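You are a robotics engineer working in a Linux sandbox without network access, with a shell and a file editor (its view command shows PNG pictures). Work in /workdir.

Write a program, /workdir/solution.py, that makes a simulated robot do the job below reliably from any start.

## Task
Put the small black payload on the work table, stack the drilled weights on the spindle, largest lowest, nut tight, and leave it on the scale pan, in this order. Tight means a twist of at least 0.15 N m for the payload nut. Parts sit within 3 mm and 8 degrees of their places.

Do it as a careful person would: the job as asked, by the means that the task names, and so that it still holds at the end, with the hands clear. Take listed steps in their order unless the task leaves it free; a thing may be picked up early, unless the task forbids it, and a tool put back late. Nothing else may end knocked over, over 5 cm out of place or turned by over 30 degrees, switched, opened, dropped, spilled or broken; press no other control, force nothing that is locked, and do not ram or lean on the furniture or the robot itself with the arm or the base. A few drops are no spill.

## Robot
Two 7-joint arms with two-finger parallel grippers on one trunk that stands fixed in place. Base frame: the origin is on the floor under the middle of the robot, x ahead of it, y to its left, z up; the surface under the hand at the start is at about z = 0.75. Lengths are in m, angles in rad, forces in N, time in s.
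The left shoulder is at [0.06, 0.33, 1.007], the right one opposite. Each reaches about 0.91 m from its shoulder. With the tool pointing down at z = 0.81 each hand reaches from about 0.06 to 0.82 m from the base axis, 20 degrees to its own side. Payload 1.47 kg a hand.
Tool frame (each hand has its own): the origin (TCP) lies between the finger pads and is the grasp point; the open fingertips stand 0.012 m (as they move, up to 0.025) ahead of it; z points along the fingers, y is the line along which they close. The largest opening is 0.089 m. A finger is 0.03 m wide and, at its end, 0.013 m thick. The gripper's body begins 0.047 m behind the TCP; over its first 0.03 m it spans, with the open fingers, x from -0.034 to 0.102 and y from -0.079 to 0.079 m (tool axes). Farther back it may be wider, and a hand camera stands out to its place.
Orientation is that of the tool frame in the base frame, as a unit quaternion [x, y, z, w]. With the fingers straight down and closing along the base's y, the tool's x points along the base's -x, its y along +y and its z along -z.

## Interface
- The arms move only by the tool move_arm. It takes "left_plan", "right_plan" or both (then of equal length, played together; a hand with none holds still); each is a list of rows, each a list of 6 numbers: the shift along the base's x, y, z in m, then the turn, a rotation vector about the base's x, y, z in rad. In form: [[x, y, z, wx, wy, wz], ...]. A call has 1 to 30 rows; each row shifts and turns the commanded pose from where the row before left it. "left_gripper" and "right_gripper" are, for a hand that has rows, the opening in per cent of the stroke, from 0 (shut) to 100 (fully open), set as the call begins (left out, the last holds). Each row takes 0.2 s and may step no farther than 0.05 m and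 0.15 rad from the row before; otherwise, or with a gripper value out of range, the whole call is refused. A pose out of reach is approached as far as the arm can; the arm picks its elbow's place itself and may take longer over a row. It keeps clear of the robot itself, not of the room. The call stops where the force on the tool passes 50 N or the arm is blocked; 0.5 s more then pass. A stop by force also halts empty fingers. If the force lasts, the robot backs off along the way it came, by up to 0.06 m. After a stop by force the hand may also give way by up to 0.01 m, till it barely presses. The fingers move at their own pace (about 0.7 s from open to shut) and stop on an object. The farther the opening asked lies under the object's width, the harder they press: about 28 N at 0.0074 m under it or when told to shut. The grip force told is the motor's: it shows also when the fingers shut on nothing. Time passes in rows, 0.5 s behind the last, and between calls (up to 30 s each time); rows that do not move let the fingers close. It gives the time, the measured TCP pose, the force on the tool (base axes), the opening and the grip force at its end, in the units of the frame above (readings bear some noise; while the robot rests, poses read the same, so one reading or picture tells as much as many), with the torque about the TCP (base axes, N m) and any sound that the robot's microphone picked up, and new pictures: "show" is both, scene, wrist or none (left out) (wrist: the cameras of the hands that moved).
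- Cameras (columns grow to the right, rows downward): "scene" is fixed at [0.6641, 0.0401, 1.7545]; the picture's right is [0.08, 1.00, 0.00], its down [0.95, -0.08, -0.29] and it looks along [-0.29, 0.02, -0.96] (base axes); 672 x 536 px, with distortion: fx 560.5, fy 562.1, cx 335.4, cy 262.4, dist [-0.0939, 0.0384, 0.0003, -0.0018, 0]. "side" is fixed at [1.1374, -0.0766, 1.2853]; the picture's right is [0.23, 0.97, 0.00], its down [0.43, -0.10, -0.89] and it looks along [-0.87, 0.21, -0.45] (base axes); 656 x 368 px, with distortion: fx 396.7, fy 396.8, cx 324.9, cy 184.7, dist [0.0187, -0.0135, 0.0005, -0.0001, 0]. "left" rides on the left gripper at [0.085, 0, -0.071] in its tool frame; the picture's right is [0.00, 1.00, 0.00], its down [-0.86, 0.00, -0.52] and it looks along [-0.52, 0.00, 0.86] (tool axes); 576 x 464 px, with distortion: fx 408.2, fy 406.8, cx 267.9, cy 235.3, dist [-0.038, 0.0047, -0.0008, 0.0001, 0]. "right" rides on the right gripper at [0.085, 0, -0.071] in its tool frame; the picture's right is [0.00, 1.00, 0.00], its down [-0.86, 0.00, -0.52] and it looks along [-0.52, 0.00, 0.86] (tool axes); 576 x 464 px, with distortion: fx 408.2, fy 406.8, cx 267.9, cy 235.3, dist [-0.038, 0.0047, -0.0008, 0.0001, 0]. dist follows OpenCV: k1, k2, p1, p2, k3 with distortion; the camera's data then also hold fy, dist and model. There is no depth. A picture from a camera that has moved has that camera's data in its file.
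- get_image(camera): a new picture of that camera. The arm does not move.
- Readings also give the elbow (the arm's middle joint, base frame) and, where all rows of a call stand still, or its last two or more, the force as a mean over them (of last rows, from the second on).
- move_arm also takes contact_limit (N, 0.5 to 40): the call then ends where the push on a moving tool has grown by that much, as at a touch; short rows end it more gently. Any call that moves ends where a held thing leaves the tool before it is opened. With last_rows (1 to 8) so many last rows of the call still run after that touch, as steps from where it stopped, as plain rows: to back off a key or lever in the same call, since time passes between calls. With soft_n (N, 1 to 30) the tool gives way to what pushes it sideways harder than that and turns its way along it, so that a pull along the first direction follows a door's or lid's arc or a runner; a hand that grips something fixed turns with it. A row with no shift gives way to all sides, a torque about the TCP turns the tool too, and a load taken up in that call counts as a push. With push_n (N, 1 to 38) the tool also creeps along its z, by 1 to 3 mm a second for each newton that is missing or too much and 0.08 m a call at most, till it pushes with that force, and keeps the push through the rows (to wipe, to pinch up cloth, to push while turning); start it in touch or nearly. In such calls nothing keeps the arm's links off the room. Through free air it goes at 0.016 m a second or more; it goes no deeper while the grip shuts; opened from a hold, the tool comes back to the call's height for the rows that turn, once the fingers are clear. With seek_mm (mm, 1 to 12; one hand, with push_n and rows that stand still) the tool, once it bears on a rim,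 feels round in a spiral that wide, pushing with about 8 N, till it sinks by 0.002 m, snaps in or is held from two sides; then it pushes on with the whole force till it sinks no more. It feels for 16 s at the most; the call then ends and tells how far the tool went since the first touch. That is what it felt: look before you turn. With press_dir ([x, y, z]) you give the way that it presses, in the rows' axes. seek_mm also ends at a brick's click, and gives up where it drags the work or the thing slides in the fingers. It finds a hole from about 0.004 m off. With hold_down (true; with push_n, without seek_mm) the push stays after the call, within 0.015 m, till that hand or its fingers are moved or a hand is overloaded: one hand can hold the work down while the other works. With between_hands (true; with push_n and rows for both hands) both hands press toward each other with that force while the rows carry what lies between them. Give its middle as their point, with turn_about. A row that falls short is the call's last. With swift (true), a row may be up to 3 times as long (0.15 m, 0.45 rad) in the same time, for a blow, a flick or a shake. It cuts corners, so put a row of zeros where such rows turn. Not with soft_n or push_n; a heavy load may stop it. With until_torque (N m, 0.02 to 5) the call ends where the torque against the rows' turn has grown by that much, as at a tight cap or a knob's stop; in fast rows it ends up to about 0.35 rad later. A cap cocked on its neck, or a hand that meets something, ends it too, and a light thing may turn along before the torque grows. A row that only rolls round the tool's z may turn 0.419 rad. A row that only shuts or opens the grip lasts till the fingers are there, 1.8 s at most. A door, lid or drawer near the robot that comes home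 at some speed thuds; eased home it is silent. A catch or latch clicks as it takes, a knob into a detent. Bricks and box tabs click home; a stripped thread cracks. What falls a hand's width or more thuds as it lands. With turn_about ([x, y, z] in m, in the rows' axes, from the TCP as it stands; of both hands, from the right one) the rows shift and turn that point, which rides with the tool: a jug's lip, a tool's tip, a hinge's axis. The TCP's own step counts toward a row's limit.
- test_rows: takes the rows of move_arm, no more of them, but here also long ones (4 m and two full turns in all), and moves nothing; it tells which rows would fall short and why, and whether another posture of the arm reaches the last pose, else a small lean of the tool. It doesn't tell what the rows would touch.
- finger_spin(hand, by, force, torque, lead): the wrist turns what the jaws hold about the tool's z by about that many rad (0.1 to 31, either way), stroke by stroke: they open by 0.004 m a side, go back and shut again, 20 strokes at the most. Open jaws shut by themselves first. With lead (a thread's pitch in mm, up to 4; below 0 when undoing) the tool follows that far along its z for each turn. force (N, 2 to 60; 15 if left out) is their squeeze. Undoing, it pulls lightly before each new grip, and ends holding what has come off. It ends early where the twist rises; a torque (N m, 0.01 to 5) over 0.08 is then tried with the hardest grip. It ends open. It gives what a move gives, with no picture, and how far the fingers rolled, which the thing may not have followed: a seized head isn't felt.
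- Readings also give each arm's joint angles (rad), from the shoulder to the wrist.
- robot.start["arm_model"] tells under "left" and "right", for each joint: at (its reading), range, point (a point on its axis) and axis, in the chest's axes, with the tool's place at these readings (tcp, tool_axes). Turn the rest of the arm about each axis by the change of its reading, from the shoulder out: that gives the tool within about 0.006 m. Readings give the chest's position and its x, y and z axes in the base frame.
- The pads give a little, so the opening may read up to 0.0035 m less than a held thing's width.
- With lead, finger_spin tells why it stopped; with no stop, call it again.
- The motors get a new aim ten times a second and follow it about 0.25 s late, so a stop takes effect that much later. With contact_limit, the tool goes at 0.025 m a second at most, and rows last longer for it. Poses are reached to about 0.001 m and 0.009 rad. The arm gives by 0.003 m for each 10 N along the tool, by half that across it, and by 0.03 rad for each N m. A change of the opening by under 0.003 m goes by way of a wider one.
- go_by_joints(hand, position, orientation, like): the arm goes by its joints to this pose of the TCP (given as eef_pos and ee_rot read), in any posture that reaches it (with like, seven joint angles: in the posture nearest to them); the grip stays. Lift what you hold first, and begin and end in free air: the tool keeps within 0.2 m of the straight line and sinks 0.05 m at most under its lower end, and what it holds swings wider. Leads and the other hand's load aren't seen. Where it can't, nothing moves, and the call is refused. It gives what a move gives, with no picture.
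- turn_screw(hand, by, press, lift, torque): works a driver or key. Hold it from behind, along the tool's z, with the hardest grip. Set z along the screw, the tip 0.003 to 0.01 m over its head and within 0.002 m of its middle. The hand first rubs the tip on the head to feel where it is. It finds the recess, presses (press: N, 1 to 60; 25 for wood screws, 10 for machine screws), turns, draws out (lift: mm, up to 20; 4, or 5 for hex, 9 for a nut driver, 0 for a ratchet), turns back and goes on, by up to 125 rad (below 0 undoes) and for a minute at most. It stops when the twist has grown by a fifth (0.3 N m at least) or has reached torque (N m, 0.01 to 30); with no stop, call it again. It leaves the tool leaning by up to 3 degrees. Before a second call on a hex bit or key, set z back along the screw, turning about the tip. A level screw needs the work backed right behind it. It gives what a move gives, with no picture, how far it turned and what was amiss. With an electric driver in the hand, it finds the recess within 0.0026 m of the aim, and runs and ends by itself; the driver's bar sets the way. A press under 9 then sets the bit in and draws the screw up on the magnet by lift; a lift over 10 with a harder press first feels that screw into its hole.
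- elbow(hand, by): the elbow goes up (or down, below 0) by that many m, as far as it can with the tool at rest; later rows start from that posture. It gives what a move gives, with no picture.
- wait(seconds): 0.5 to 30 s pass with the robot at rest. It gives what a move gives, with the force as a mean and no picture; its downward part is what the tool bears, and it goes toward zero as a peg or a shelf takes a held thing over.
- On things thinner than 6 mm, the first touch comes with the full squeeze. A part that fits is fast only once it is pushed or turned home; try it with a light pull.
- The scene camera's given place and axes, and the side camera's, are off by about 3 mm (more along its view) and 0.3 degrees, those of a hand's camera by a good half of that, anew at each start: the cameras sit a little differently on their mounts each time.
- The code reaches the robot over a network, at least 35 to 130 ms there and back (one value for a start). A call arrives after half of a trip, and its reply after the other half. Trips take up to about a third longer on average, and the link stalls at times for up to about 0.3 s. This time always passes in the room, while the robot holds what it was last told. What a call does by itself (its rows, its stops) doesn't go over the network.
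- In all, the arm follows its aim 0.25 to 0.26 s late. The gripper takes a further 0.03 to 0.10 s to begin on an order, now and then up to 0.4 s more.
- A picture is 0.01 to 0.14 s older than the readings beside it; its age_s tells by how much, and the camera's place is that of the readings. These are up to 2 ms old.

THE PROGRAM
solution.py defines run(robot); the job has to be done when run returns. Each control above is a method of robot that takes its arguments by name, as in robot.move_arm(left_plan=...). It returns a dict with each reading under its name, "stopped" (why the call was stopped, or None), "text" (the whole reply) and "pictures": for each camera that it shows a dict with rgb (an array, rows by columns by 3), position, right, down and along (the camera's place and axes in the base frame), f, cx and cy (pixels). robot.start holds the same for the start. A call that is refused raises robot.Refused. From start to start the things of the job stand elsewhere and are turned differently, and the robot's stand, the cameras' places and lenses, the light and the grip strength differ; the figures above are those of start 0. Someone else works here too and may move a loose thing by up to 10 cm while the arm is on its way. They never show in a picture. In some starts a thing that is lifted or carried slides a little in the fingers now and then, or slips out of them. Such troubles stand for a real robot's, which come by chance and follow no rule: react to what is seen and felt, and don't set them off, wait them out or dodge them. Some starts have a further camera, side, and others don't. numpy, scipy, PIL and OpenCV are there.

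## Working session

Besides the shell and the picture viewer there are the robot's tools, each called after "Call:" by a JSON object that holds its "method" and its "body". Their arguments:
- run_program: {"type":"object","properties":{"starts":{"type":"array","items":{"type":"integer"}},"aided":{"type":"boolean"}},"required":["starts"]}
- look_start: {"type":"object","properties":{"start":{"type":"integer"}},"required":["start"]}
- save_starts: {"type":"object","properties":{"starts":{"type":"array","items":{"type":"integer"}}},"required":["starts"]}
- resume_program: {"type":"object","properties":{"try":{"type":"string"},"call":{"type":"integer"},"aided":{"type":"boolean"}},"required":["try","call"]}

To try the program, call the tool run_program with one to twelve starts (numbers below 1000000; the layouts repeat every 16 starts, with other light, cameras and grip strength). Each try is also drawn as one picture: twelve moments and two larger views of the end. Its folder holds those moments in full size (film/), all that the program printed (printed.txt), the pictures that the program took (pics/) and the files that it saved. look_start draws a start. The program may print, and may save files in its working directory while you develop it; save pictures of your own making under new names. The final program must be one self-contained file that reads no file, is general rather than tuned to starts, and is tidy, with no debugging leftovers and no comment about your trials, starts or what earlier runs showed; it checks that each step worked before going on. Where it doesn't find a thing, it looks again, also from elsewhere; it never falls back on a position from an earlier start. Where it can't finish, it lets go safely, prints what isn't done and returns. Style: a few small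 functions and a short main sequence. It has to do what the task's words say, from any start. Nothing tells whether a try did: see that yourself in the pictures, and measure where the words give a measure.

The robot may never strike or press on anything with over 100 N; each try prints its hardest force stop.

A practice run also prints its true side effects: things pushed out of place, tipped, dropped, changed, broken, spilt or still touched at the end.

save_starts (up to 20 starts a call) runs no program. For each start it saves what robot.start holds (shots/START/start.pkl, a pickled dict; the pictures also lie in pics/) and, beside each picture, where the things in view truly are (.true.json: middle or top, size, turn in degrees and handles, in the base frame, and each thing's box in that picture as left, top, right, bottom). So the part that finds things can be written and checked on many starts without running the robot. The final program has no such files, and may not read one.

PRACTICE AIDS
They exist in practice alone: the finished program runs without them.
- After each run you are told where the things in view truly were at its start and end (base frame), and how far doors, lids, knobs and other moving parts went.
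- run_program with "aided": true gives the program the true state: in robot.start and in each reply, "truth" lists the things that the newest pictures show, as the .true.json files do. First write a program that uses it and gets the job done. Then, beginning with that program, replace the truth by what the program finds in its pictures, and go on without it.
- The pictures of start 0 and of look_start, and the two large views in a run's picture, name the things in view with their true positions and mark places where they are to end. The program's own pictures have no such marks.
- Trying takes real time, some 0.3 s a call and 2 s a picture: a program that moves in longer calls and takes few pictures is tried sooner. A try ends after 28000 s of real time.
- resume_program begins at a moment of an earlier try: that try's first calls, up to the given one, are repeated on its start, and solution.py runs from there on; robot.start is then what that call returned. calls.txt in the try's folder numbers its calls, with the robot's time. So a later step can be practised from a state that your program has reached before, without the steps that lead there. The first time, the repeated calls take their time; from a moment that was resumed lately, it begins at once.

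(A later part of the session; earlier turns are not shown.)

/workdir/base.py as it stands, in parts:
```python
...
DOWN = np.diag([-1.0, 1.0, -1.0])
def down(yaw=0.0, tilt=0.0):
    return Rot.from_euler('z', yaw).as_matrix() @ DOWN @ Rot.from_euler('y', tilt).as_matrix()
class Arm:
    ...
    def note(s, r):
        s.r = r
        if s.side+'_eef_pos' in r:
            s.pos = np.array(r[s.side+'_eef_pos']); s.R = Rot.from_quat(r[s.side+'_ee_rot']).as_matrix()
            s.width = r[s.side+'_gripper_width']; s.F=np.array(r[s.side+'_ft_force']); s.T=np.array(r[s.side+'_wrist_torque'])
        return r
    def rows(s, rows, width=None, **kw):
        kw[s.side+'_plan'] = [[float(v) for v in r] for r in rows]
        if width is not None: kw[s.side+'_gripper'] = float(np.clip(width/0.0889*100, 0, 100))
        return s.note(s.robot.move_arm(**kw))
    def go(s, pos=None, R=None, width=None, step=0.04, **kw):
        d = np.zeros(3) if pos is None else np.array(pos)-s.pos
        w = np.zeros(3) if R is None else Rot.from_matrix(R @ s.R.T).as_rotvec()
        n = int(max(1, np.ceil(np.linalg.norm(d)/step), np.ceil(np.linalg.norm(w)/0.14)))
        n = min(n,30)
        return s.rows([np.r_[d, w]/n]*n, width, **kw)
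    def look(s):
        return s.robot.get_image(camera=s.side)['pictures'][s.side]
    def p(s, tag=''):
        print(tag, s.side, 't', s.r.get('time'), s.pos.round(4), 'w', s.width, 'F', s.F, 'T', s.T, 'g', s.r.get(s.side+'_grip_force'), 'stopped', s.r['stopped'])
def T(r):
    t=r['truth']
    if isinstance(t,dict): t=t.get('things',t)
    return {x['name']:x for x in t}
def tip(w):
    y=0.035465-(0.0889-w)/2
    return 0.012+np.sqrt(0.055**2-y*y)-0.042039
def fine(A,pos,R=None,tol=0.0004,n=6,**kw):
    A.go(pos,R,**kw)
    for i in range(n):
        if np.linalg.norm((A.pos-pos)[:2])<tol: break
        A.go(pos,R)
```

View /workdir/viz/a.png

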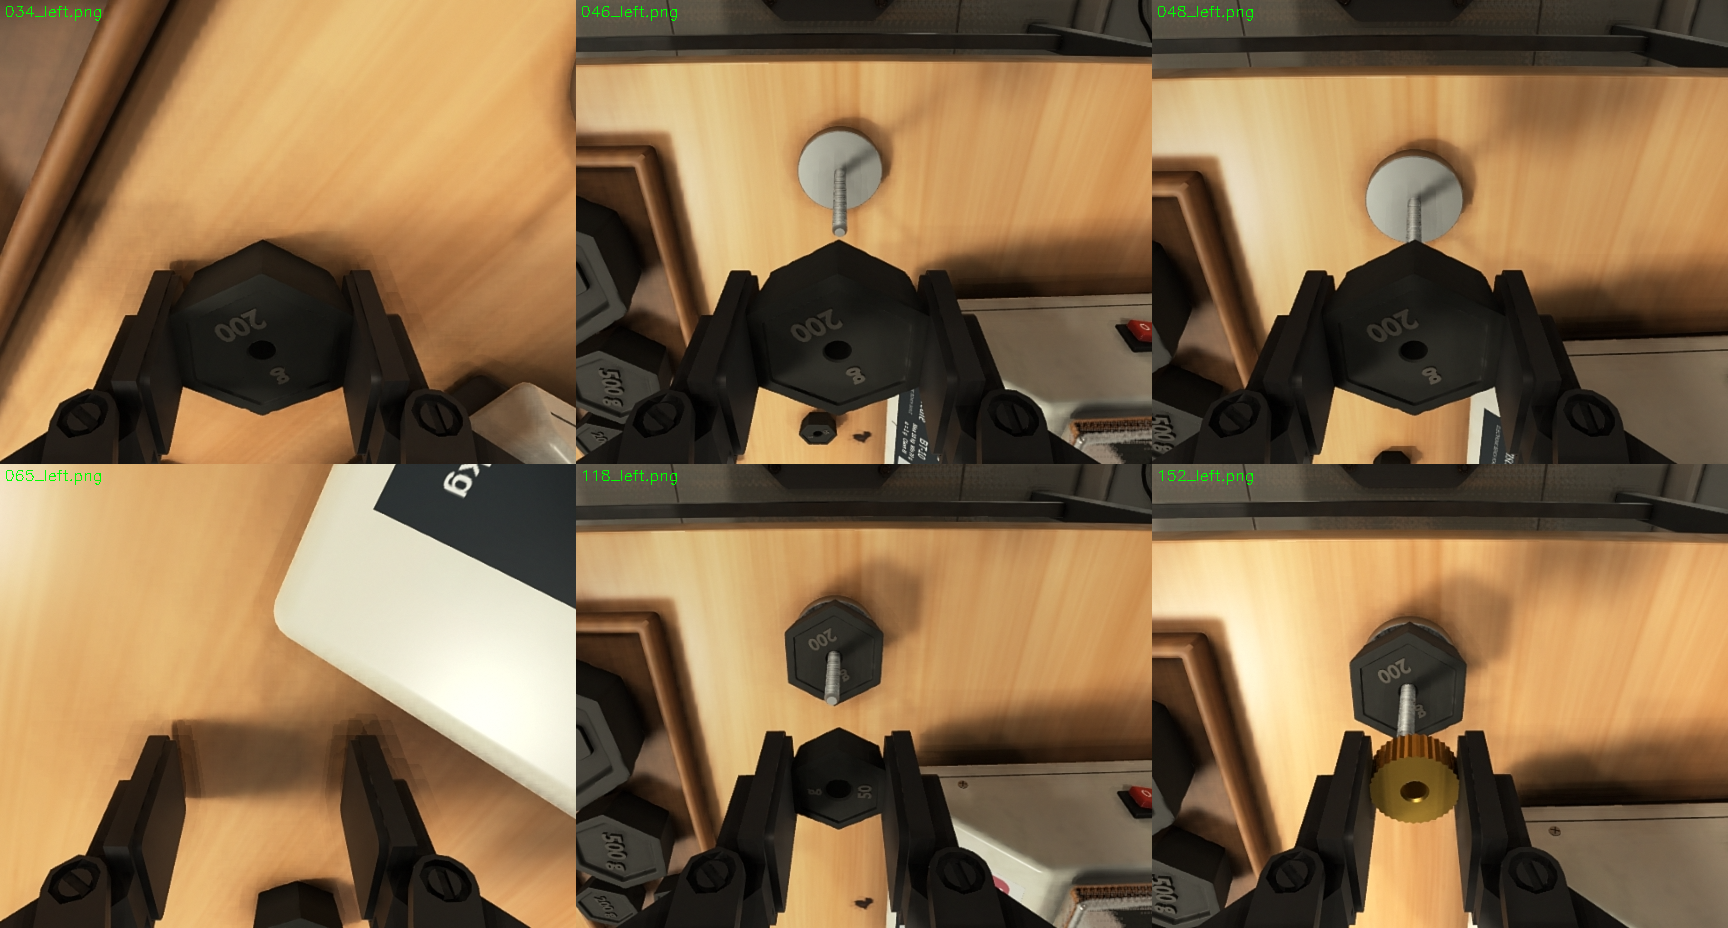

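```bash
cd /workdir; cat base.py > solution.py; cat >> solution.py <<'E'
def run(robot):
    t=T(robot.start)
    L=Arm(robot,'left'); R=Arm(robot,'right')
    R.go([0.35,-0.35,1.15])
    def fresh():
        t.update(T(robot.get_image(camera='left')))
    def pick(n,w,z0=0.75,pref=0,zs=0.93,width=None,gap=0.003):
        for k in range(3):
            c=np.array(t[n]['centre']); yaw=np.radians((t[n]['yaw']-pref+30)%60-30+pref)
            if n in('payload nut','payload spindle'): yaw=np.radians(pref)
            L.go([L.pos[0],L.pos[1],max(zs,L.pos[2])])
            L.go([c[0],c[1],zs],down(yaw),width=w+0.014)
            fresh(); print('at hover',t[n]['centre'],c)
            if np.linalg.norm(t[n]['centre']-c)>0.002: continue
            z=z0+gap+tip(w)
            fine(L,[c[0],c[1],z+0.03],down(yaw))
            fresh(); print('at near',t[n]['centre'],c)
            if np.linalg.norm(t[n]['centre']-c)<0.002: break
        L.go([c[0],c[1],z],contact_limit=8); L.p('down '+n)
        L.rows([[0]*6],width=0,show='wrist'); L.p('shut')
        L.go([c[0],c[1],zs],show='wrist'); L.p('up')
        return z
    def put(xy,z,w,zs=0.93):
        L.go([xy[0],xy[1],zs],down(0))
        fine(L,[xy[0],xy[1],z+0.015],down(0))
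        L.go([xy[0],xy[1],z-0.01],contact_limit=4,step=0.003); L.p('put, expected %.4f'%z)
        L.rows([[0]*6],width=w+0.014,show='wrist'); L.p('open')
        L.go([xy[0],xy[1],zs])
    z=pick('small black payload',0.046,0.857,zs=0.98)
    put([0.66,0.3],z-0.107,0.046,0.98)
    S=np.array(t['payload spindle']['centre'][:2])
    for n,w,base,pref in [('large drilled weight',0.046,0.759,30),('medium drilled weight',0.034,0.78,0),('small drilled weight',0.027,0.797,30),('payload nut',0.026,0.81,0)]:
        z=pick(n,w,pref=pref)
        L.go([S[0],S[1],0.93],down(0))
        fine(L,[S[0],S[1],z+0.07+0.04],down(0)); fresh()
        S=np.array(t['payload spindle']['centre'][:2]); off=np.array(t[n]['centre'][:2])-L.pos[:2]; print(S,off)
        P=S-off*0.5
        fine(L,[P[0],P[1],z+0.07+0.006],down(0)); L.look(); L.p('over')
        L.go([P[0],P[1],z+0.07-0.008],contact_limit=3,step=0.002,show='wrist'); L.p('in; bottom at %.4f'%(L.pos[2]-z+0.75))
        if n=='payload nut' or L.r['stopped']: break
        L.go([P[0],P[1],z+base-0.75-0.008],contact_limit=5,step=0.005,show='wrist'); L.p('down; bottom at %.4f'%(L.pos[2]-z+0.75))
        L.rows([[0]*6],width=w+0.014,show='wrist'); L.p('open')
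        L.go([S[0],S[1],0.93],show='wrist')
        tt=T(L.r); print({k:(v.get('centre'),v.get('tilt'),v.get('foot_top_z')) for k,v in tt.items() if 'drilled' in k or 'spindle' in k})
    tt=T(L.r); print({k:(v.get('centre'),v.get('tilt'),v.get('foot_top_z')) for k,v in tt.items() if 'nut' in k or 'spindle' in k})
E
```

```text
(no output)
```

Call:
{"method": "run_program", "body": {"starts": [0], "aided": true}}

```text
start 0: the program ran to its end; ended at 159 s after 142 calls; force stops 0; side effects: load nut is still touched; picture: runs/005_start0/film.png
truly, at the start (base frame, m): small black payload middle [0.493, 0.222, 0.875], turned 9.0 degrees; work table top [0.657, -0.15, 0.75], turned 0.0 degrees; scale pan top [0.496, 0.227, 0.857], turned 1.0 degrees; payload spindle middle [0.253, 0.024, 0.785], turned -87.0 degrees; large drilled weight middle [0.364, -0.011, 0.76], turned -25.0 degrees; medium drilled weight middle [0.614, 0.081, 0.758], turned 144.0 degrees; small drilled weight middle [0.477, 0.005, 0.756], turned -152.0 degrees; payload nut middle [0.619, -0.069, 0.757], turned 48.0 degrees; two kilo iron weight middle [0.382, 0.218, 0.879], turned 37.0 degrees; steel scale pan middle [0.44, 0.226, 0.851], turned 1.0 degrees; scale power switch middle [0.324, 0.187, 0.805], turned to 12.0 degrees (shut -12.0, open 12.0); bench scale middle [0.441, 0.199, 0.802], turned 1.0 degrees; zero key middle [0.488, 0.096, 0.821], slid to -0.0 (shut 0.0, open 0.001); tare key middle [0.506, 0.096, 0.821], slid to -0.0 (shut 0.0, open 0.001); pieces key middle [0.483, 0.081, 0.809], slid to -0.0 (shut 0.0, open 0.001); unit key middle [0.524, 0.097, 0.821], slid to -0.0 (shut 0.0, open 0.001)
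truly, at the end (base frame, m): small black payload middle [0.66, 0.3, 0.768], turned 0.0 degrees; scale pan top [0.496, 0.227, 0.857], turned 1.0 degrees; payload spindle middle [0.252, 0.024, 0.785], turned -87.0 degrees; large drilled weight middle [0.253, 0.024, 0.77], turned -60.0 degrees; medium drilled weight middle [0.253, 0.024, 0.789], turned 120.0 degrees; small drilled weight middle [0.252, 0.024, 0.804], turned 180.0 degrees; payload nut middle [0.252, 0.024, 0.823], turned 48.0 degrees; one kilo iron weight middle [0.3, -0.136, 0.773], turned 4.0 degrees; five hundred gram iron weight middle [0.396, -0.128, 0.769], turned -6.0 degrees; wooden weight tray middle [0.39, -0.135, 0.758], turned 0.0 degrees; two kilo iron weight middle [0.382, 0.218, 0.879], turned 37.0 degrees; pieces key middle [0.483, 0.081, 0.809], slid to -0.0 (shut 0.0, open 0.001); lid middle [0.27, -0.485, 0.96], turned -55.0 degrees; zero key middle [0.488, 0.096, 0.821], slid to -0.0 (shut 0.0, open 0.001); memory plus key middle [0.501, 0.082, 0.809], slid to -0.0 (shut 0.0, open 0.001); bench scale middle [0.441, 0.199, 0.802], turned 1.0 degrees
truly, parts that move: scale power switch turns from -12 (shut) to 12 (open) degrees: 12 at the start, 12 to 12 on the way, 12 at the end; zero key slides from 0 (shut) to 1 (open) mm: -0 at the start, -0 to -0 on the way, -0 at the end; tare key slides from 0 (shut) to 1 (open) mm: -0 at the start, -0 to -0 on the way, -0 at the end; pieces key slides from 0 (shut) to 1 (open) mm: -0 at the start, -0 to -0 on the way, -0 at the end; unit key slides from 0 (shut) to 1 (open) mm: -0 at the start, -0 to -0 on the way, -0 at the end; memory plus key slides from 0 (shut) to 1 (open) mm: -0 at the start, -0 to -0 on the way, -0 at the end; cal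 key slides from 0 (shut) to 1 (open) mm: -0 at the start, -0 to -0 on the way, -0 at the end; weight case lid turns from 0 (shut) to 105 (open) degrees: -0 at the start, -0 to -0 on the way, -0 at the end
dium drilled weight': ([0.253, 0.024, 0.789], 0, [0.78, 0.797]), 'small drilled weight': ([0.477, 0.005, 0.756], 0, [0.75, 0.763])}
at hover [0.477, 0.005, 0.756] [0.477 0.005 0.756]
at near [0.477, 0.005, 0.756] [0.477 0.005 0.756]
down small drilled weight left t 104.8 [0.4773 0.0062 0.7778] w 0.0413 F [-0.3  0.1 -0.7] T [-0.01 -0.02  0.02] g 0.0 stopped None
shut left t 105.9 [0.4773 0.0063 0.7778] w 0.0272 F [-0.3  0.4 -0.1] T [0.02 0.04 0.04] g 27.3 stopped None
up left t 107.3 [0.4754 0.0048 0.928 ] w 0.0272 F [ 1.5  1.4 -0.4] T [-0.02  0.01  0.  ] g 28.1 stopped None
[0.253 0.024] [-0.0012 -0.0004]
over left t 122.8 [0.2531 0.0231 0.8545] w 0.0272 F [-0.2  0.5 -0.9] T [ 0.01 -0.01 -0.02] g 27.9 stopped None
in; bottom at 0.8123 left t 125.3 [0.2538 0.0244 0.8401] w 0.0272 F [ 0.8  0.4 -0.5] T [ 0.02  0.02 -0.02] g 28.2 stopped None
down; bottom at 0.7974 left t 127.0 [0.2533 0.0239 0.8252] w 0.0272 F [ 0.4 -0.1  1.2] T [-0.01  0.01 -0.01] g 27.4 stopped stopped in row 5 (left hand): the force on the tool changed by as much as was asked; the commanded pose now lies on the row's line, as far along as the tool got
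open left t 128.0 [0.2543 0.0247 0.8251] w 0.0413 F [0.1 0.  1. ] T [ 0.01 -0.02 -0.02] g 0.0 stopped None
{'payload spindle': ([0.253, 0.024, 0.785], 0, [0.75, 0.82]), 'large drilled weight': ([0.253, 0.024, 0.77], 0, [0.759, 0.78]), 'medium drilled weight': ([0.253, 0.024, 0.789], 0, [0.78, 0.797]), 'small drilled weight': ([0.252, 0.024, 0.804], 0, [0.797, 0.81])}
at hover [0.619, -0.069, 0.757] [ 0.619 -0.069  0.757]
at near [0.619, -0.069, 0.757] [ 0.619 -0.069  0.757]
down payload nut left t 142.8 [ 0.6202 -0.0699  0.7783] w 0.0394 F [0.3 0.1 0. ] T [0.01 0.03 0.04] g 0.0 stopped None
shut left t 144.0 [ 0.6204 -0.07    0.7787] w 0.0257 F [-0.7  0.   0.7] T [-0.03  0.02 -0.04] g 28.0 stopped None
up left t 145.6 [ 0.6191 -0.0678  0.9298] w 0.0257 F [-0.2  0.4  0.1] T [-0.02 -0.05 -0.02] g 27.4 stopped None
[0.253 0.024] [-0.0009  0.0002]
over left t 157.2 [0.2532 0.0239 0.8536] w 0.0257 F [-0.3  0.  -0.7] T [ 0.03  0.   -0.01] g 27.9 stopped None
in; bottom at 0.8174 left t 159.2 [0.2537 0.0239 0.8452] w 0.0257 F [0.1 0.9 0.8] T [0.02 0.03 0.05] g 27.4 stopped stopped in row 6 (left hand): the force on the tool changed by as much as was asked; the commanded pose now lies on the row's line, as far along as the tool got
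{'payload spindle': ([0.252, 0.024, 0.785], 0, [0.75, 0.82]), 'payload nut': ([0.252, 0.024, 0.823], 0, [0.816, 0.83])}
```

```bash
cd /workdir; D=$(ls -d runs/* | tail -1); cat $D/printed.txt | sed 's/the force on the tool changed.*//' | grep -E "^at|^in|^down;|^\{|^\[" | cut -c1-400; tail -3 $D/calls.txt
```

```text
at hover [0.493, 0.222, 0.875] [0.493 0.222 0.875]
at near [0.493, 0.222, 0.875] [0.493 0.222 0.875]
at hover [0.364, -0.011, 0.76] [ 0.364 -0.011  0.76 ]
at near [0.364, -0.011, 0.76] [ 0.364 -0.011  0.76 ]
[0.253 0.024] [ 4.e-04 -1.e-04]
in; bottom at 0.8102 left t 54.2 [0.2527 0.0237 0.8363] w 0.046 F [-0.3 -0.2 -2.7] T [0.03 0.02 0.03] g 28.1 stopped None
down; bottom at 0.7589 left t 57.4 [0.2527 0.0235 0.785 ] w 0.046 F [ 0.5 -0.1 -0.8] T [0.01 0.06 0.  ] g 27.6 stopped stopped in row 12 (left hand): 
{'payload spindle': ([0.253, 0.024, 0.785], 0, [0.75, 0.82]), 'large drilled weight': ([0.253, 0.024, 0.77], 0, [0.759, 0.78]), 'medium drilled weight': ([0.614, 0.081, 0.758], 0, [0.75, 0.767]), 'small drilled weight': ([0.477, 0.005, 0.756], 0, [0.75, 0.763])}
at hover [0.614, 0.081, 0.758] [0.614 0.081 0.758]
at near [0.614, 0.081, 0.758] [0.614 0.081 0.758]
[0.253 0.024] [0.0009 0.0003]
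in; bottom at 0.8117 left t 88.3 [0.2524 0.0246 0.8391] w 0.0339 F [ 0.5 -0.3 -1.1] T [-0.01  0.    0.02] g 27.6 stopped None
down; bottom at 0.7799 left t 90.6 [0.2525 0.0242 0.8073] w 0.0339 F [0.1 0.4 0.8] T [-0.04 -0.02 -0.01] g 28.5 stopped stopped in row 8 (left hand): 
{'payload spindle': ([0.253, 0.024, 0.785], 0, [0.75, 0.82]), 'large drilled weight': ([0.253, 0.024, 0.77], 0, [0.759, 0.78]), 'medium drilled weight': ([0.253, 0.024, 0.789], 0, [0.78, 0.797]), 'small drilled weight': ([0.477, 0.005, 0.756], 0, [0.75, 0.763])}
at hover [0.477, 0.005, 0.756] [0.477 0.005 0.756]
at near [0.477, 0.005, 0.756] [0.477 0.005 0.756]
[0.253 0.024] [-0.0012 -0.0004]
in; bottom at 0.8123 left t 125.3 [0.2538 0.0244 0.8401] w 0.0272 F [ 0.8  0.4 -0.5] T [ 0.02  0.02 -0.02] g 28.2 stopped None
down; bottom at 0.7974 left t 127.0 [0.2533 0.0239 0.8252] w 0.0272 F [ 0.4 -0.1  1.2] T [-0.01  0.01 -0.01] g 27.4 stopped stopped in row 5 (left hand): 
{'payload spindle': ([0.253, 0.024, 0.785], 0, [0.75, 0.82]), 'large drilled weight': ([0.253, 0.024, 0.77], 0, [0.759, 0.78]), 'medium drilled weight': ([0.253, 0.024, 0.789], 0, [0.78, 0.797]), 'small drilled weight': ([0.252, 0.024, 0.804], 0, [0.797, 0.81])}
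at hover [0.619, -0.069, 0.757] [ 0.619 -0.069  0.757]
at near [0.619, -0.069, 0.757] [ 0.619 -0.069  0.757]
[0.253 0.024] [-0.0009  0.0002]
in; bottom at 0.8174 left t 159.2 [0.2537 0.0239 0.8452] w 0.0257 F [0.1 0.9 0.8] T [0.02 0.03 0.05] g 27.4 stopped stopped in row 6 (left hand): 
{'payload spindle': ([0.252, 0.024, 0.785], 0, [0.75, 0.82]), 'payload nut': ([0.252, 0.024, 0.823], 0, [0.816, 0.83])}
140 157.2 s move_arm
141 157.3 s get_image
142 159.2 s move_arm
```

```bash
cd /workdir; cat >> base.py <<'E'
def tr(robot,cam='left'):
    tt=T(robot.get_image(camera=cam)); print('   ',{k.split()[0][:5]+k.split()[1][:3]:(v.get('centre'),v.get('yaw'),v.get('tilt')) for k,v in tt.items() if 'nut' in k or 'spindle' in k or 'drilled' in k})
def extra(r):
    print('   ',{k:v for k,v in r.items() if k not in('text','truth','pictures','time') and not k.startswith(('left_e','right_','left_j','chest','left_ft','left_w','left_g'))})
E
cat base.py > solution.py; cat >> solution.py <<'E'
def run(robot):
    L=Arm(robot,'left'); L.p(); tr(robot)
    for i in range(5):
        r=L.note(robot.finger_spin(hand='left',by=12,force=15,torque=0.25,lead=1.0)); L.p('spin'); extra(r); tr(robot)
E
```

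```text
(no output)
```

Call:
{"method": "resume_program", "body": {"try": "runs/005_start0", "call": 142, "aided": true}}

```text
start 0: the program ran to its end; ended at 392 s after 11 calls; force stops 0; side effects: none; picture: runs/006_start0/film.png
truly, at the start (base frame, m): small black payload middle [0.493, 0.222, 0.875], turned 9.0 degrees; work table top [0.657, -0.15, 0.75], turned 0.0 degrees; scale pan top [0.496, 0.227, 0.857], turned 1.0 degrees; payload spindle middle [0.253, 0.024, 0.785], turned -87.0 degrees; large drilled weight middle [0.364, -0.011, 0.76], turned -25.0 degrees; medium drilled weight middle [0.614, 0.081, 0.758], turned 144.0 degrees; small drilled weight middle [0.477, 0.005, 0.756], turned -152.0 degrees; payload nut middle [0.619, -0.069, 0.757], turned 48.0 degrees; two kilo iron weight middle [0.382, 0.218, 0.879], turned 37.0 degrees; steel scale pan middle [0.44, 0.226, 0.851], turned 1.0 degrees; scale power switch middle [0.324, 0.187, 0.805], turned to 12.0 degrees (shut -12.0, open 12.0); bench scale middle [0.441, 0.199, 0.802], turned 1.0 degrees; zero key middle [0.488, 0.096, 0.821], slid to -0.0 (shut 0.0, open 0.001); tare key middle [0.506, 0.096, 0.821], slid to -0.0 (shut 0.0, open 0.001); pieces key middle [0.483, 0.081, 0.809], slid to -0.0 (shut 0.0, open 0.001); unit key middle [0.524, 0.097, 0.821], slid to -0.0 (shut 0.0, open 0.001)
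truly, at the end (base frame, m): small black payload middle [0.661, 0.299, 0.768], turned 0.0 degrees; scale pan top [0.496, 0.227, 0.857], turned 1.0 degrees; payload spindle middle [0.252, 0.029, 0.785], turned 122.0 degrees; large drilled weight middle [0.253, 0.029, 0.77], turned 149.0 degrees; medium drilled weight middle [0.252, 0.03, 0.789], turned -31.0 degrees; small drilled weight middle [0.253, 0.029, 0.804], turned 29.0 degrees; payload nut middle [0.252, 0.029, 0.817], turned -87.0 degrees; one kilo iron weight middle [0.3, -0.136, 0.773], turned 4.0 degrees; five hundred gram iron weight middle [0.396, -0.128, 0.769], turned -6.0 degrees; two kilo iron weight middle [0.382, 0.218, 0.879], turned 37.0 degrees; wooden weight tray middle [0.39, -0.135, 0.758], turned 0.0 degrees; pieces key middle [0.483, 0.081, 0.809], slid to -0.0 (shut 0.0, open 0.001); lid middle [0.27, -0.485, 0.96], turned -55.0 degrees; zero key middle [0.488, 0.096, 0.821], slid to -0.0 (shut 0.0, open 0.001); memory plus key middle [0.501, 0.082, 0.809], slid to -0.0 (shut 0.0, open 0.001); bench scale middle [0.441, 0.199, 0.802], turned 1.0 degrees
truly, parts that move: scale power switch turns from -12 (shut) to 12 (open) degrees: 12 at the start, 12 to 12 on the way, 12 at the end; zero key slides from 0 (shut) to 1 (open) mm: -0 at the start, -0 to -0 on the way, -0 at the end; tare key slides from 0 (shut) to 1 (open) mm: -0 at the start, -0 to -0 on the way, -0 at the end; pieces key slides from 0 (shut) to 1 (open) mm: -0 at the start, -0 to -0 on the way, -0 at the end; unit key slides from 0 (shut) to 1 (open) mm: -0 at the start, -0 to -0 on the way, -0 at the end; memory plus key slides from 0 (shut) to 1 (open) mm: -0 at the start, -0 to -0 on the way, -0 at the end;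 cal key slides from 0 (shut) to 1 (open) mm: -0 at the start, -0 to -0 on the way, -0 at the end; weight case lid turns from 0 (shut) to 105 (open) degrees: -0 at the start, -0 to -0 on the way, -0 at the end
as the tool got
    {'paylospi': ([0.252, 0.024, 0.785], -87.0, 0), 'largedri': ([0.251, 0.025, 0.77], -60.0, 0), 'mediudri': ([0.251, 0.024, 0.789], 120.0, 0), 'smalldri': ([0.251, 0.024, 0.804], -180.0, 0), 'paylonut': ([0.251, 0.024, 0.823], 48.0, 0)}
spin left t 204.1 [0.2518 0.0242 0.8448] w 0.0384 F [ 0.1 -0.5  0.6] T [-0.02  0.01  0.  ] g 0.1 stopped None
    {'stopped': None, 'left_mean force': [0.1, -0.21, -0.16], 'fingers rolled': 12.008, 'strokes': 5}
    {'paylospi': ([0.248, 0.021, 0.785], 77.0, 0), 'largedri': ([0.248, 0.02, 0.77], 103.0, 0), 'mediudri': ([0.248, 0.021, 0.789], -77.0, 0), 'smalldri': ([0.249, 0.02, 0.804], -17.0, 0), 'paylonut': ([0.248, 0.021, 0.822], 81.0, 0)}
spin left t 253.0 [0.2521 0.0249 0.8449] w 0.0393 F [ 0.2 -0.2  0.8] T [-0.01  0.01  0.01] g 0.0 stopped None
    {'stopped': None, 'left_mean force': [-0.02, -0.07, 0.14], 'fingers rolled': 12.008, 'strokes': 5}
    {'paylospi': ([0.251, 0.018, 0.785], 157.0, 0), 'largedri': ([0.252, 0.018, 0.77], -176.0, 0), 'mediudri': ([0.251, 0.018, 0.789], 4.0, 0), 'smalldri': ([0.251, 0.018, 0.804], 64.0, 0), 'paylonut': ([0.251, 0.018, 0.821], 131.0, 0)}
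spin left t 302.1 [0.2508 0.0263 0.8453] w 0.0398 F [-0.1  1.1  0.1] T [-0.01  0.03  0.  ] g 0.2 stopped None
    {'stopped': None, 'left_mean force': [-0.22, 0.1, 0.17], 'fingers rolled': 12.008, 'strokes': 6}
    {'paylospi': ([0.253, 0.019, 0.785], -132.0, 0), 'largedri': ([0.253, 0.019, 0.77], -106.0, 0), 'mediudri': ([0.253, 0.018, 0.789], 74.0, 0), 'smalldri': ([0.253, 0.018, 0.804], 134.0, 0), 'paylonut': ([0.253, 0.019, 0.82], -179.0, 0)}
spin left t 351.1 [0.2512 0.027  0.8448] w 0.0388 F [-0.4  0.5  0. ] T [ 0.   -0.01  0.  ] g 0.2 stopped None
    {'stopped': None, 'left_mean force': [0.18, 0.1, 0.08], 'fingers rolled': 12.008, 'strokes': 6}
    {'paylospi': ([0.252, 0.027, 0.785], 104.0, 0), 'largedri': ([0.252, 0.026, 0.77], 131.0, 0), 'mediudri': ([0.252, 0.027, 0.789], -49.0, 0), 'smalldri': ([0.252, 0.026, 0.804], 11.0, 0), 'paylonut': ([0.252, 0.027, 0.818], -120.0, 0)}
spin left t 391.3 [0.2493 0.03   0.8443] w 0.0388 F [-0.3 -0.2  0.4] T [-0.03  0.01 -0.02] g 0.0 stopped None
    {'stopped': None, 'left_mean force': [-0.2, 0.05, 0.06], 'fingers rolled': 12.008, 'strokes': 5}
    {'paylospi': ([0.252, 0.029, 0.785], 122.0, 0), 'largedri': ([0.253, 0.029, 0.77], 149.0, 0), 'mediudri': ([0.252, 0.03, 0.789], -31.0, 0), 'smalldri': ([0.253, 0.029, 0.804], 29.0, 0), 'paylonut': ([0.252, 0.029, 0.817], -87.0, 0)}
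```

```bash
cd /workdir; D=$(ls -d runs/* | tail -1); cat $D/printed.txt | sed 's/the force on the tool changed.*//' | cut -c1-600; tail -3 $D/calls.txt
```

```text
 left t 155.9 [0.2536 0.0243 0.8456] w 0.0261 F [0.2 0.4 0.5] T [-0.03 -0.01 -0.03] g 28.4 stopped stopped in row 6 (left hand): 
    {'paylospi': ([0.252, 0.024, 0.785], -87.0, 0), 'largedri': ([0.251, 0.025, 0.77], -60.0, 0), 'mediudri': ([0.251, 0.024, 0.789], 120.0, 0), 'smalldri': ([0.251, 0.024, 0.804], -180.0, 0), 'paylonut': ([0.251, 0.024, 0.823], 48.0, 0)}
spin left t 204.1 [0.2518 0.0242 0.8448] w 0.0384 F [ 0.1 -0.5  0.6] T [-0.02  0.01  0.  ] g 0.1 stopped None
    {'stopped': None, 'left_mean force': [0.1, -0.21, -0.16], 'fingers rolled': 12.008, 'strokes': 5}
    {'paylospi': ([0.248, 0.021, 0.785], 77.0, 0), 'largedri': ([0.248, 0.02, 0.77], 103.0, 0), 'mediudri': ([0.248, 0.021, 0.789], -77.0, 0), 'smalldri': ([0.249, 0.02, 0.804], -17.0, 0), 'paylonut': ([0.248, 0.021, 0.822], 81.0, 0)}
spin left t 253.0 [0.2521 0.0249 0.8449] w 0.0393 F [ 0.2 -0.2  0.8] T [-0.01  0.01  0.01] g 0.0 stopped None
    {'stopped': None, 'left_mean force': [-0.02, -0.07, 0.14], 'fingers rolled': 12.008, 'strokes': 5}
    {'paylospi': ([0.251, 0.018, 0.785], 157.0, 0), 'largedri': ([0.252, 0.018, 0.77], -176.0, 0), 'mediudri': ([0.251, 0.018, 0.789], 4.0, 0), 'smalldri': ([0.251, 0.018, 0.804], 64.0, 0), 'paylonut': ([0.251, 0.018, 0.821], 131.0, 0)}
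spin left t 302.1 [0.2508 0.0263 0.8453] w 0.0398 F [-0.1  1.1  0.1] T [-0.01  0.03  0.  ] g 0.2 stopped None
    {'stopped': None, 'left_mean force': [-0.22, 0.1, 0.17], 'fingers rolled': 12.008, 'strokes': 6}
    {'paylospi': ([0.253, 0.019, 0.785], -132.0, 0), 'largedri': ([0.253, 0.019, 0.77], -106.0, 0), 'mediudri': ([0.253, 0.018, 0.789], 74.0, 0), 'smalldri': ([0.253, 0.018, 0.804], 134.0, 0), 'paylonut': ([0.253, 0.019, 0.82], -179.0, 0)}
spin left t 351.1 [0.2512 0.027  0.8448] w 0.0388 F [-0.4  0.5  0. ] T [ 0.   -0.01  0.  ] g 0.2 stopped None
    {'stopped': None, 'left_mean force': [0.18, 0.1, 0.08], 'fingers rolled': 12.008, 'strokes': 6}
    {'paylospi': ([0.252, 0.027, 0.785], 104.0, 0), 'largedri': ([0.252, 0.026, 0.77], 131.0, 0), 'mediudri': ([0.252, 0.027, 0.789], -49.0, 0), 'smalldri': ([0.252, 0.026, 0.804], 11.0, 0), 'paylonut': ([0.252, 0.027, 0.818], -120.0, 0)}
spin left t 391.3 [0.2493 0.03   0.8443] w 0.0388 F [-0.3 -0.2  0.4] T [-0.03  0.01 -0.02] g 0.0 stopped None
    {'stopped': None, 'left_mean force': [-0.2, 0.05, 0.06], 'fingers rolled': 12.008, 'strokes': 5}
    {'paylospi': ([0.252, 0.029, 0.785], 122.0, 0), 'largedri': ([0.253, 0.029, 0.77], 149.0, 0), 'mediudri': ([0.252, 0.03, 0.789], -31.0, 0), 'smalldri': ([0.253, 0.029, 0.804], 29.0, 0), 'paylonut': ([0.252, 0.029, 0.817], -87.0, 0)}
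151 351.2 s get_image
152 391.3 s finger_spin
153 391.4 s get_image
```

```bash
cd /workdir; cat base.py > solution.py; cat >> solution.py <<'E'
def run(robot):
    L=Arm(robot,'left'); L.p(); tr(robot)
    def yaw(): return np.degrees(Rot.from_matrix(L.R@DOWN.T).as_euler('zyx')[0])
    z=L.pos[2]
    for i in range(10):
        L.rows([[0]*6],width=0.04)
        L.rows([[0,0,0,0,0,0.4]]*(12 if i else 11))
        t=T(robot.get_image(camera='left'))['payload nut']['centre']
        fine(L,np.array([t[0],t[1],max(t[2]+0.021,0.839)]),n=2)
        L.rows([[0]*6],width=0); L.p('shut'); y0=yaw()
        L.rows([[0,0,0,0,0,-0.4]]*12,push_n=10,until_torque=0.12); L.p('turn %.0f'%((y0-yaw())%360)); extra(L.r); tr(robot)
        if L.r['stopped']: break
E
```

```text
(no output)
```

Call:
{"method": "resume_program", "body": {"try": "runs/005_start0", "call": 142, "aided": true}}

```text
start 0: the program ran to its end; ended at 259 s after 78 calls; force stops 0; side effects: load nut is still touched; picture: runs/007_start0/film.png
truly, at the start (base frame, m): small black payload middle [0.493, 0.222, 0.875], turned 9.0 degrees; work table top [0.657, -0.15, 0.75], turned 0.0 degrees; scale pan top [0.496, 0.227, 0.857], turned 1.0 degrees; payload spindle middle [0.253, 0.024, 0.785], turned -87.0 degrees; large drilled weight middle [0.364, -0.011, 0.76], turned -25.0 degrees; medium drilled weight middle [0.614, 0.081, 0.758], turned 144.0 degrees; small drilled weight middle [0.477, 0.005, 0.756], turned -152.0 degrees; payload nut middle [0.619, -0.069, 0.757], turned 48.0 degrees; two kilo iron weight middle [0.382, 0.218, 0.879], turned 37.0 degrees; steel scale pan middle [0.44, 0.226, 0.851], turned 1.0 degrees; scale power switch middle [0.324, 0.187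, 0.805], turned to 12.0 degrees (shut -12.0, open 12.0); bench scale middle [0.441, 0.199, 0.802], turned 1.0 degrees; zero key middle [0.488, 0.096, 0.821], slid to -0.0 (shut 0.0, open 0.001); tare key middle [0.506, 0.096, 0.821], slid to -0.0 (shut 0.0, open 0.001); pieces key middle [0.483, 0.081, 0.809], slid to -0.0 (shut 0.0, open 0.001); unit key middle [0.524, 0.097, 0.821], slid to -0.0 (shut 0.0, open 0.001)
truly, at the end (base frame, m): small black payload middle [0.661, 0.299, 0.768], turned 0.0 degrees; scale pan top [0.496, 0.227, 0.857], turned 1.0 degrees; payload spindle middle [0.262, 0.013, 0.785], turned 164.0 degrees; large drilled weight middle [0.262, 0.013, 0.77], turned -169.0 degrees; medium drilled weight middle [0.262, 0.014, 0.789], turned 11.0 degrees; small drilled weight middle [0.262, 0.014, 0.804], turned 71.0 degrees; payload nut middle [0.262, 0.013, 0.817], turned -72.0 degrees; one kilo iron weight middle [0.3, -0.136, 0.773], turned 4.0 degrees; five hundred gram iron weight middle [0.396, -0.128, 0.769], turned -6.0 degrees; wooden weight tray middle [0.39, -0.135, 0.758], turned 0.0 degrees; pieces key middle [0.483, 0.081, 0.809], slid to -0.0 (shut 0.0, open 0.001); two kilo iron weight middle [0.382, 0.218, 0.879], turned 37.0 degrees; zero key middle [0.488, 0.096, 0.821], slid to -0.0 (shut 0.0, open 0.001); lid middle [0.27, -0.485, 0.96], turned -55.0 degrees; hundred gram iron weight middle [0.468, -0.106, 0.764], turned -12.0 degrees; memory plus key middle [0.501, 0.082, 0.809], slid to -0.0 (shut 0.0, open 0.001)
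truly, parts that move: scale power switch turns from -12 (shut) to 12 (open) degrees: 12 at the start, 12 to 12 on the way, 12 at the end; zero key slides from 0 (shut) to 1 (open) mm: -0 at the start, -0 to -0 on the way, -0 at the end; tare key slides from 0 (shut) to 1 (open) mm: -0 at the start, -0 to -0 on the way, -0 at the end; pieces key slides from 0 (shut) to 1 (open) mm: -0 at the start, -0 to -0 on the way, -0 at the end; unit key slides from 0 (shut) to 1 (open) mm: -0 at the start, -0 to -0 on the way, -0 at the end; memory plus key slides from 0 (shut) to 1 (open) mm: -0 at the start, -0 to -0 on the way, -0 at the end
0197 0.8414] w 0.0259 F [1.2 0.1 0.2] T [-0.02  0.01 -0.01] g 27.7 stopped None
turn 275 left t 224.9 [0.2581 0.0192 0.8402] w 0.0259 F [0.5 1.3 7.9] T [0.08 0.03 0.04] g 27.9 stopped None
    {'stopped': None, "left joints allow a turn about the tool's z of": [0.524, -6.283]}
    {'paylospi': ([0.258, 0.019, 0.785], -109.0, 0), 'largedri': ([0.258, 0.02, 0.77], -82.0, 0), 'mediudri': ([0.258, 0.019, 0.789], 98.0, 0), 'smalldri': ([0.258, 0.019, 0.804], 158.0, 0), 'paylonut': ([0.258, 0.019, 0.819], -162.0, 0)}
shut left t 232.6 [0.2579 0.0191 0.8406] w 0.0253 F [-1.   0.4  0.2] T [-0.03  0.01 -0.02] g 28.4 stopped None
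turn 275 left t 235.9 [0.2597 0.0185 0.8397] w 0.0253 F [0.5 1.4 9.6] T [ 0.13  0.   -0.02] g 28.2 stopped None
    {'stopped': None, "left joints allow a turn about the tool's z of": [0.524, -6.283]}
    {'paylospi': ([0.259, 0.018, 0.785], -112.0, 0), 'largedri': ([0.259, 0.019, 0.77], -85.0, 0), 'mediudri': ([0.259, 0.019, 0.789], 95.0, 0), 'smalldri': ([0.259, 0.019, 0.804], 155.0, 0), 'paylonut': ([0.259, 0.018, 0.818], -77.0, 0)}
shut left t 244.3 [0.2589 0.0181 0.8401] w 0.0256 F [-0.1  0.2  0.1] T [ 0.01  0.06 -0.01] g 28.1 stopped None
turn 275 left t 247.8 [0.2595 0.0164 0.8386] w 0.0256 F [-0.2 -0.6  9.3] T [ 0.03 -0.03  0.04] g 28.4 stopped None
    {'stopped': None, "left joints allow a turn about the tool's z of": [0.524, -6.283]}
    {'paylospi': ([0.259, 0.016, 0.785], -120.0, 0), 'largedri': ([0.259, 0.017, 0.77], -93.0, 0), 'mediudri': ([0.259, 0.017, 0.789], 87.0, 0), 'smalldri': ([0.259, 0.017, 0.804], 147.0, 0), 'paylonut': ([0.259, 0.016, 0.817], 10.0, 0)}
shut left t 256.1 [0.2585 0.0153 0.8383] w 0.0261 F [ 0.3 -0.1 -0.3] T [-0.01  0.02  0.  ] g 28.1 stopped None
turn 89 left t 258.8 [0.2605 0.0138 0.8372] w 0.0257 F [-0.2  1.8  1.1] T [ 0.06 -0.03  0.03] g 27.8 stopped stopped in row 5 (left hand): the torque grew by the amount asked; the commanded pose is now the measured one
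    {'stopped': 'stopped in row 5 (left hand): the torque grew by the amount asked; the commanded pose is now the measured one', "left joints allow a turn about the tool's z of": [3.665, -2.443], 'stopped in row 5 (left hand)': 'the torque grew by the amount asked; the commanded pose is now the measured one'}
    {'paylospi': ([0.262, 0.013, 0.785], 164.0, 0), 'largedri': ([0.262, 0.013, 0.77], -169.0, 0), 'mediudri': ([0.262, 0.014, 0.789], 11.0, 0), 'smalldri': ([0.262, 0.014, 0.804], 71.0, 0), 'paylonut': ([0.262, 0.013, 0.817], -72.0, 0)}
```

```bash
cd /workdir; D=$(ls -d runs/* | tail -1); cat $D/printed.txt | sed 's/the force on the tool changed.*//' | cut -c1-400 | head -14; tail -3 $D/calls.txt
```

```text
 left t 155.9 [0.2536 0.0243 0.8456] w 0.0261 F [0.2 0.4 0.5] T [-0.03 -0.01 -0.03] g 28.4 stopped stopped in row 6 (left hand): 
    {'paylospi': ([0.252, 0.024, 0.785], -87.0, 0), 'largedri': ([0.251, 0.025, 0.77], -60.0, 0), 'mediudri': ([0.251, 0.024, 0.789], 120.0, 0), 'smalldri': ([0.251, 0.024, 0.804], -180.0, 0), 'paylonut': ([0.251, 0.024, 0.823], 48.0, 0)}
shut left t 163.8 [0.2516 0.0234 0.8447] w 0.026 F [-0.4  0.1  0.1] T [ 0.01 -0.01 -0.01] g 28.6 stopped None
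turn 275 left t 167.2 [0.2544 0.0213 0.8435] w 0.026 F [ 2.4 -0.6  8.6] T [-0.05 -0.05  0.  ] g 28.1 stopped None
    {'stopped': None, "left joints allow a turn about the tool's z of": [0.349, -6.283]}
    {'paylospi': ([0.254, 0.022, 0.785], -97.0, 0), 'largedri': ([0.254, 0.022, 0.77], -70.0, 0), 'mediudri': ([0.254, 0.022, 0.789], 110.0, 0), 'smalldri': ([0.254, 0.022, 0.804], 170.0, 0), 'paylonut': ([0.254, 0.022, 0.823], 133.0, 0)}
shut left t 175.9 [0.2545 0.0227 0.8438] w 0.0255 F [-1.8  0.4 -0.7] T [-0.02 -0.03 -0.02] g 27.6 stopped None
turn 275 left t 179.3 [0.2545 0.0215 0.843 ] w 0.0255 F [-4.2  1.9  8.5] T [0.05 0.08 0.02] g 28.0 stopped None
    {'stopped': None, "left joints allow a turn about the tool's z of": [0.349, -6.283]}
    {'paylospi': ([0.255, 0.021, 0.785], -99.0, 0), 'largedri': ([0.255, 0.022, 0.77], -72.0, 0), 'mediudri': ([0.255, 0.021, 0.789], 107.0, 0), 'smalldri': ([0.255, 0.021, 0.804], 168.0, 0), 'paylonut': ([0.256, 0.021, 0.822], -142.0, 0)}
shut left t 188.3 [0.2545 0.022  0.8436] w 0.0257 F [ 1.9 -0.8  1.1] T [-0.1  -0.05 -0.01] g 28.0 stopped None
turn 275 left t 191.7 [0.2549 0.0216 0.8424] w 0.0257 F [-0.4 -0.3  9. ] T [0.04 0.04 0.06] g 28.5 stopped None
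    {'stopped': None, "left joints allow a turn about the tool's z of": [0.524, -6.283]}
    {'paylospi': ([0.255, 0.021, 0.785], -100.0, 0), 'largedri': ([0.255, 0.022, 0.77], -73.0, 0), 'mediudri': ([0.254, 0.022, 0.789], 107.0, 0), 'smalldri': ([0.255, 0.022, 0.804], 167.0, 0), 'paylonut': ([0.255, 0.021, 0.821], -57.0, 0)}
218 256.1 s move_arm
219 258.8 s move_arm
220 258.9 s get_image
```

```bash
cd /workdir; cat base.py > solution.py; cat >> solution.py <<'E'
def run(robot):
    L=Arm(robot,'left'); L.p(); tr(robot)
    def yaw(): return np.degrees(Rot.from_matrix(L.R@DOWN.T).as_euler('zyx')[0])
    def st(tag):
        tt=T(robot.get_image(camera='left'))
        print(tag,'yaw %.1f'%yaw(),L.pos,'F',L.F,'T',L.T,'w',L.width,'nut',tt['payload nut']['yaw'],tt['payload nut']['centre'][2],'sp',tt['payload spindle']['yaw'],'small',tt['small drilled weight']['yaw'],(L.r['stopped'] or '')[:60])
    st('0')
    L.rows([[0]*6]*8,push_n=35); st('push')
    for i in range(8):
        L.rows([[0,0,0,0,0,-0.05]]*3,push_n=35); st('tight')
    for i in range(8):
        L.rows([[0,0,0,0,0,0.05]]*2,push_n=35); st('undo')
    L.rows([[0,0,0,0,0,-0.04]]*30,push_n=35,until_torque=0.3); st('until 0.3')
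    L.rows([[0,0,0,0,0,-0.04]]*20,push_n=35); st('on')
E
```

```text
(no output)
```

Call:
{"method": "resume_program", "body": {"try": "runs/007_start0", "call": 220, "aided": true}}

```text
start 0: the program ran to its end; ended at 290 s after 40 calls; force stops 0; side effects: load small is still touched; load nut is still touched; picture: runs/008_start0/film.png
truly, at the start (base frame, m): small black payload middle [0.493, 0.222, 0.875], turned 9.0 degrees; work table top [0.657, -0.15, 0.75], turned 0.0 degrees; scale pan top [0.496, 0.227, 0.857], turned 1.0 degrees; payload spindle middle [0.253, 0.024, 0.785], turned -87.0 degrees; large drilled weight middle [0.364, -0.011, 0.76], turned -25.0 degrees; medium drilled weight middle [0.614, 0.081, 0.758], turned 144.0 degrees; small drilled weight middle [0.477, 0.005, 0.756], turned -152.0 degrees; payload nut middle [0.619, -0.069, 0.757], turned 48.0 degrees; two kilo iron weight middle [0.382, 0.218, 0.879], turned 37.0 degrees; steel scale pan middle [0.44, 0.226, 0.851], turned 1.0 degrees; scale power switch middle [0.324, 0.187, 0.805], turned to 12.0 degrees (shut -12.0, open 12.0); bench scale middle [0.441, 0.199, 0.802], turned 1.0 degrees; zero key middle [0.488, 0.096, 0.821], slid to -0.0 (shut 0.0, open 0.001); tare key middle [0.506, 0.096, 0.821], slid to -0.0 (shut 0.0, open 0.001); pieces key middle [0.483, 0.081, 0.809], slid to -0.0 (shut 0.0, open 0.001); unit key middle [0.524, 0.097, 0.821], slid to -0.0 (shut 0.0, open 0.001)
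truly, at the end (base frame, m): small black payload middle [0.661, 0.299, 0.768], turned 0.0 degrees; scale pan top [0.496, 0.227, 0.857], turned 1.0 degrees; payload spindle middle [0.265, 0.003, 0.785], turned -78.0 degrees; large drilled weight middle [0.265, 0.003, 0.77], turned -51.0 degrees; medium drilled weight middle [0.265, 0.003, 0.789], turned 128.0 degrees; small drilled weight middle [0.265, 0.003, 0.804], turned -172.0 degrees; payload nut middle [0.265, 0.003, 0.817], turned 32.0 degrees; one kilo iron weight middle [0.3, -0.136, 0.773], turned 4.0 degrees; five hundred gram iron weight middle [0.396, -0.128, 0.769], turned -6.0 degrees; wooden weight tray middle [0.39, -0.135, 0.758], turned 0.0 degrees; pieces key middle [0.483, 0.081, 0.809], slid to -0.0 (shut 0.0, open 0.001); hundred gram iron weight middle [0.468, -0.106, 0.764], turned -12.0 degrees; zero key middle [0.488, 0.096, 0.821], slid to -0.0 (shut 0.0, open 0.001); lid middle [0.27, -0.485, 0.96], turned -55.0 degrees; two kilo iron weight middle [0.382, 0.218, 0.879], turned 37.0 degrees; memory plus key middle [0.501, 0.082, 0.809], slid to -0.0 (shut 0.0, open 0.001)
truly, parts that move: scale power switch turns from -12 (shut) to 12 (open) degrees: 12 at the start, 12 to 12 on the way, 12 at the end; zero key slides from 0 (shut) to 1 (open) mm: -0 at the start, -0 to -0 on the way, -0 at the end; tare key slides from 0 (shut) to 1 (open) mm: -0 at the start, -0 to -0 on the way, -0 at the end; pieces key slides from 0 (shut) to 1 (open) mm: -0 at the start, -0 to -0 on the way, -0 at the end; unit key slides from 0 (shut) to 1 (open) mm: -0 at the start, -0 to -0 on the way, -0 at the end; memory plus key slides from 0 (shut) to 1 (open) mm: -0 at the start, -0 to -0 on the way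, -0 at the end
0.04 0.02 0.08] w 0.0257 nut 103.0 0.817 sp -20.0 small -114.0 
push yaw -22.8 [0.2604 0.0118 0.8351] F [-6.3  5.7 34.5] T [0.42 0.05 0.05] w 0.0257 nut 103.0 0.817 sp -20.0 small -114.0 
tight yaw -30.9 [0.2606 0.0118 0.835 ] F [-6.3  5.3 35.4] T [0.43 0.16 0.16] w 0.0257 nut 95.0 0.817 sp -22.0 small -115.0 
tight yaw -39.5 [0.2612 0.0115 0.8349] F [-5.2  6.3 35.2] T [0.41 0.16 0.2 ] w 0.0257 nut 86.0 0.817 sp -25.0 small -118.0 
tight yaw -48.1 [0.263  0.0102 0.8351] F [-0.6  5.1 35.2] T [0.16 0.22 0.14] w 0.0257 nut 78.0 0.817 sp -32.0 small -126.0 
tight yaw -56.5 [0.2632 0.0083 0.835 ] F [ 1.9  2.2 35. ] T [0.13 0.13 0.17] w 0.0257 nut 70.0 0.817 sp -40.0 small -134.0 
tight yaw -65.0 [0.2643 0.0077 0.8348] F [-1.1  2.  36.5] T [0.06 0.1  0.2 ] w 0.0257 nut 61.0 0.817 sp -47.0 small -141.0 
tight yaw -74.0 [0.2636 0.0068 0.8348] F [ 3.8 -1.8 33.3] T [0.06 0.09 0.11] w 0.0257 nut 52.0 0.817 sp -56.0 small -150.0 
tight yaw -82.5 [0.2623 0.0067 0.8347] F [ 0.  -2.9 34.6] T [0.04 0.13 0.24] w 0.0257 nut 44.0 0.817 sp -64.0 small -158.0 
tight yaw -90.8 [0.2614 0.0072 0.8348] F [-0.8 -3.1 35.8] T [0.06 0.12 0.21] w 0.0257 nut 35.0 0.817 sp -72.0 small -166.0 
undo yaw -86.2 [0.2613 0.0078 0.8348] F [ 0.9 -0.9 36.7] T [ 0.07  0.07 -0.25] w 0.0257 nut 40.0 0.817 sp -68.0 small -161.0 
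undo yaw -80.6 [0.2614 0.0082 0.8348] F [ 0.5  1.3 38.4] T [ 0.09  0.04 -0.24] w 0.0257 nut 46.0 0.817 sp -63.0 small -156.0 
undo yaw -74.9 [0.2611 0.0083 0.8348] F [ 0.8  0.5 36.1] T [ 0.08  0.08 -0.19] w 0.0257 nut 51.0 0.817 sp -58.0 small -152.0 
undo yaw -69.4 [0.2609 0.0083 0.8348] F [ 0.4  1.2 35. ] T [ 0.17  0.09 -0.22] w 0.0257 nut 57.0 0.817 sp -54.0 small -148.0 
undo yaw -63.3 [0.2611 0.0084 0.8351] F [-0.3  1.2 32.2] T [ 0.01  0.   -0.19] w 0.0257 nut 63.0 0.817 sp -51.0 small -145.0 
undo yaw -57.5 [0.2613 0.0084 0.8351] F [ 0.4 -0.7 33.3] T [ 0.02 -0.05 -0.11] w 0.0257 nut 69.0 0.817 sp -50.0 small -143.0 
undo yaw -52.0 [0.2616 0.0084 0.8351] F [-0.1 -0.1 33.7] T [ 0.02 -0.1  -0.24] w 0.0257 nut 74.0 0.817 sp -49.0 small -142.0 
undo yaw -46.3 [0.2616 0.0086 0.8348] F [-0.2  2.3 36. ] T [ 0.2   0.06 -0.2 ] w 0.0257 nut 80.0 0.817 sp -48.0 small -142.0 
until 0.3 yaw -48.2 [0.2614 0.0096 0.8349] F [-0.9  2.9  2.7] T [ 0.07  0.06 -0.03] w 0.0257 nut 78.0 0.817 sp -47.0 small -140.0 stopped in row 3 (left hand): the torque grew by the amount 
on yaw -93.7 [0.265  0.0011 0.8351] F [ 0.6 -0.1 34.6] T [0.12 0.06 0.18] w 0.0257 nut 32.0 0.817 sp -78.0 small -172.0
```

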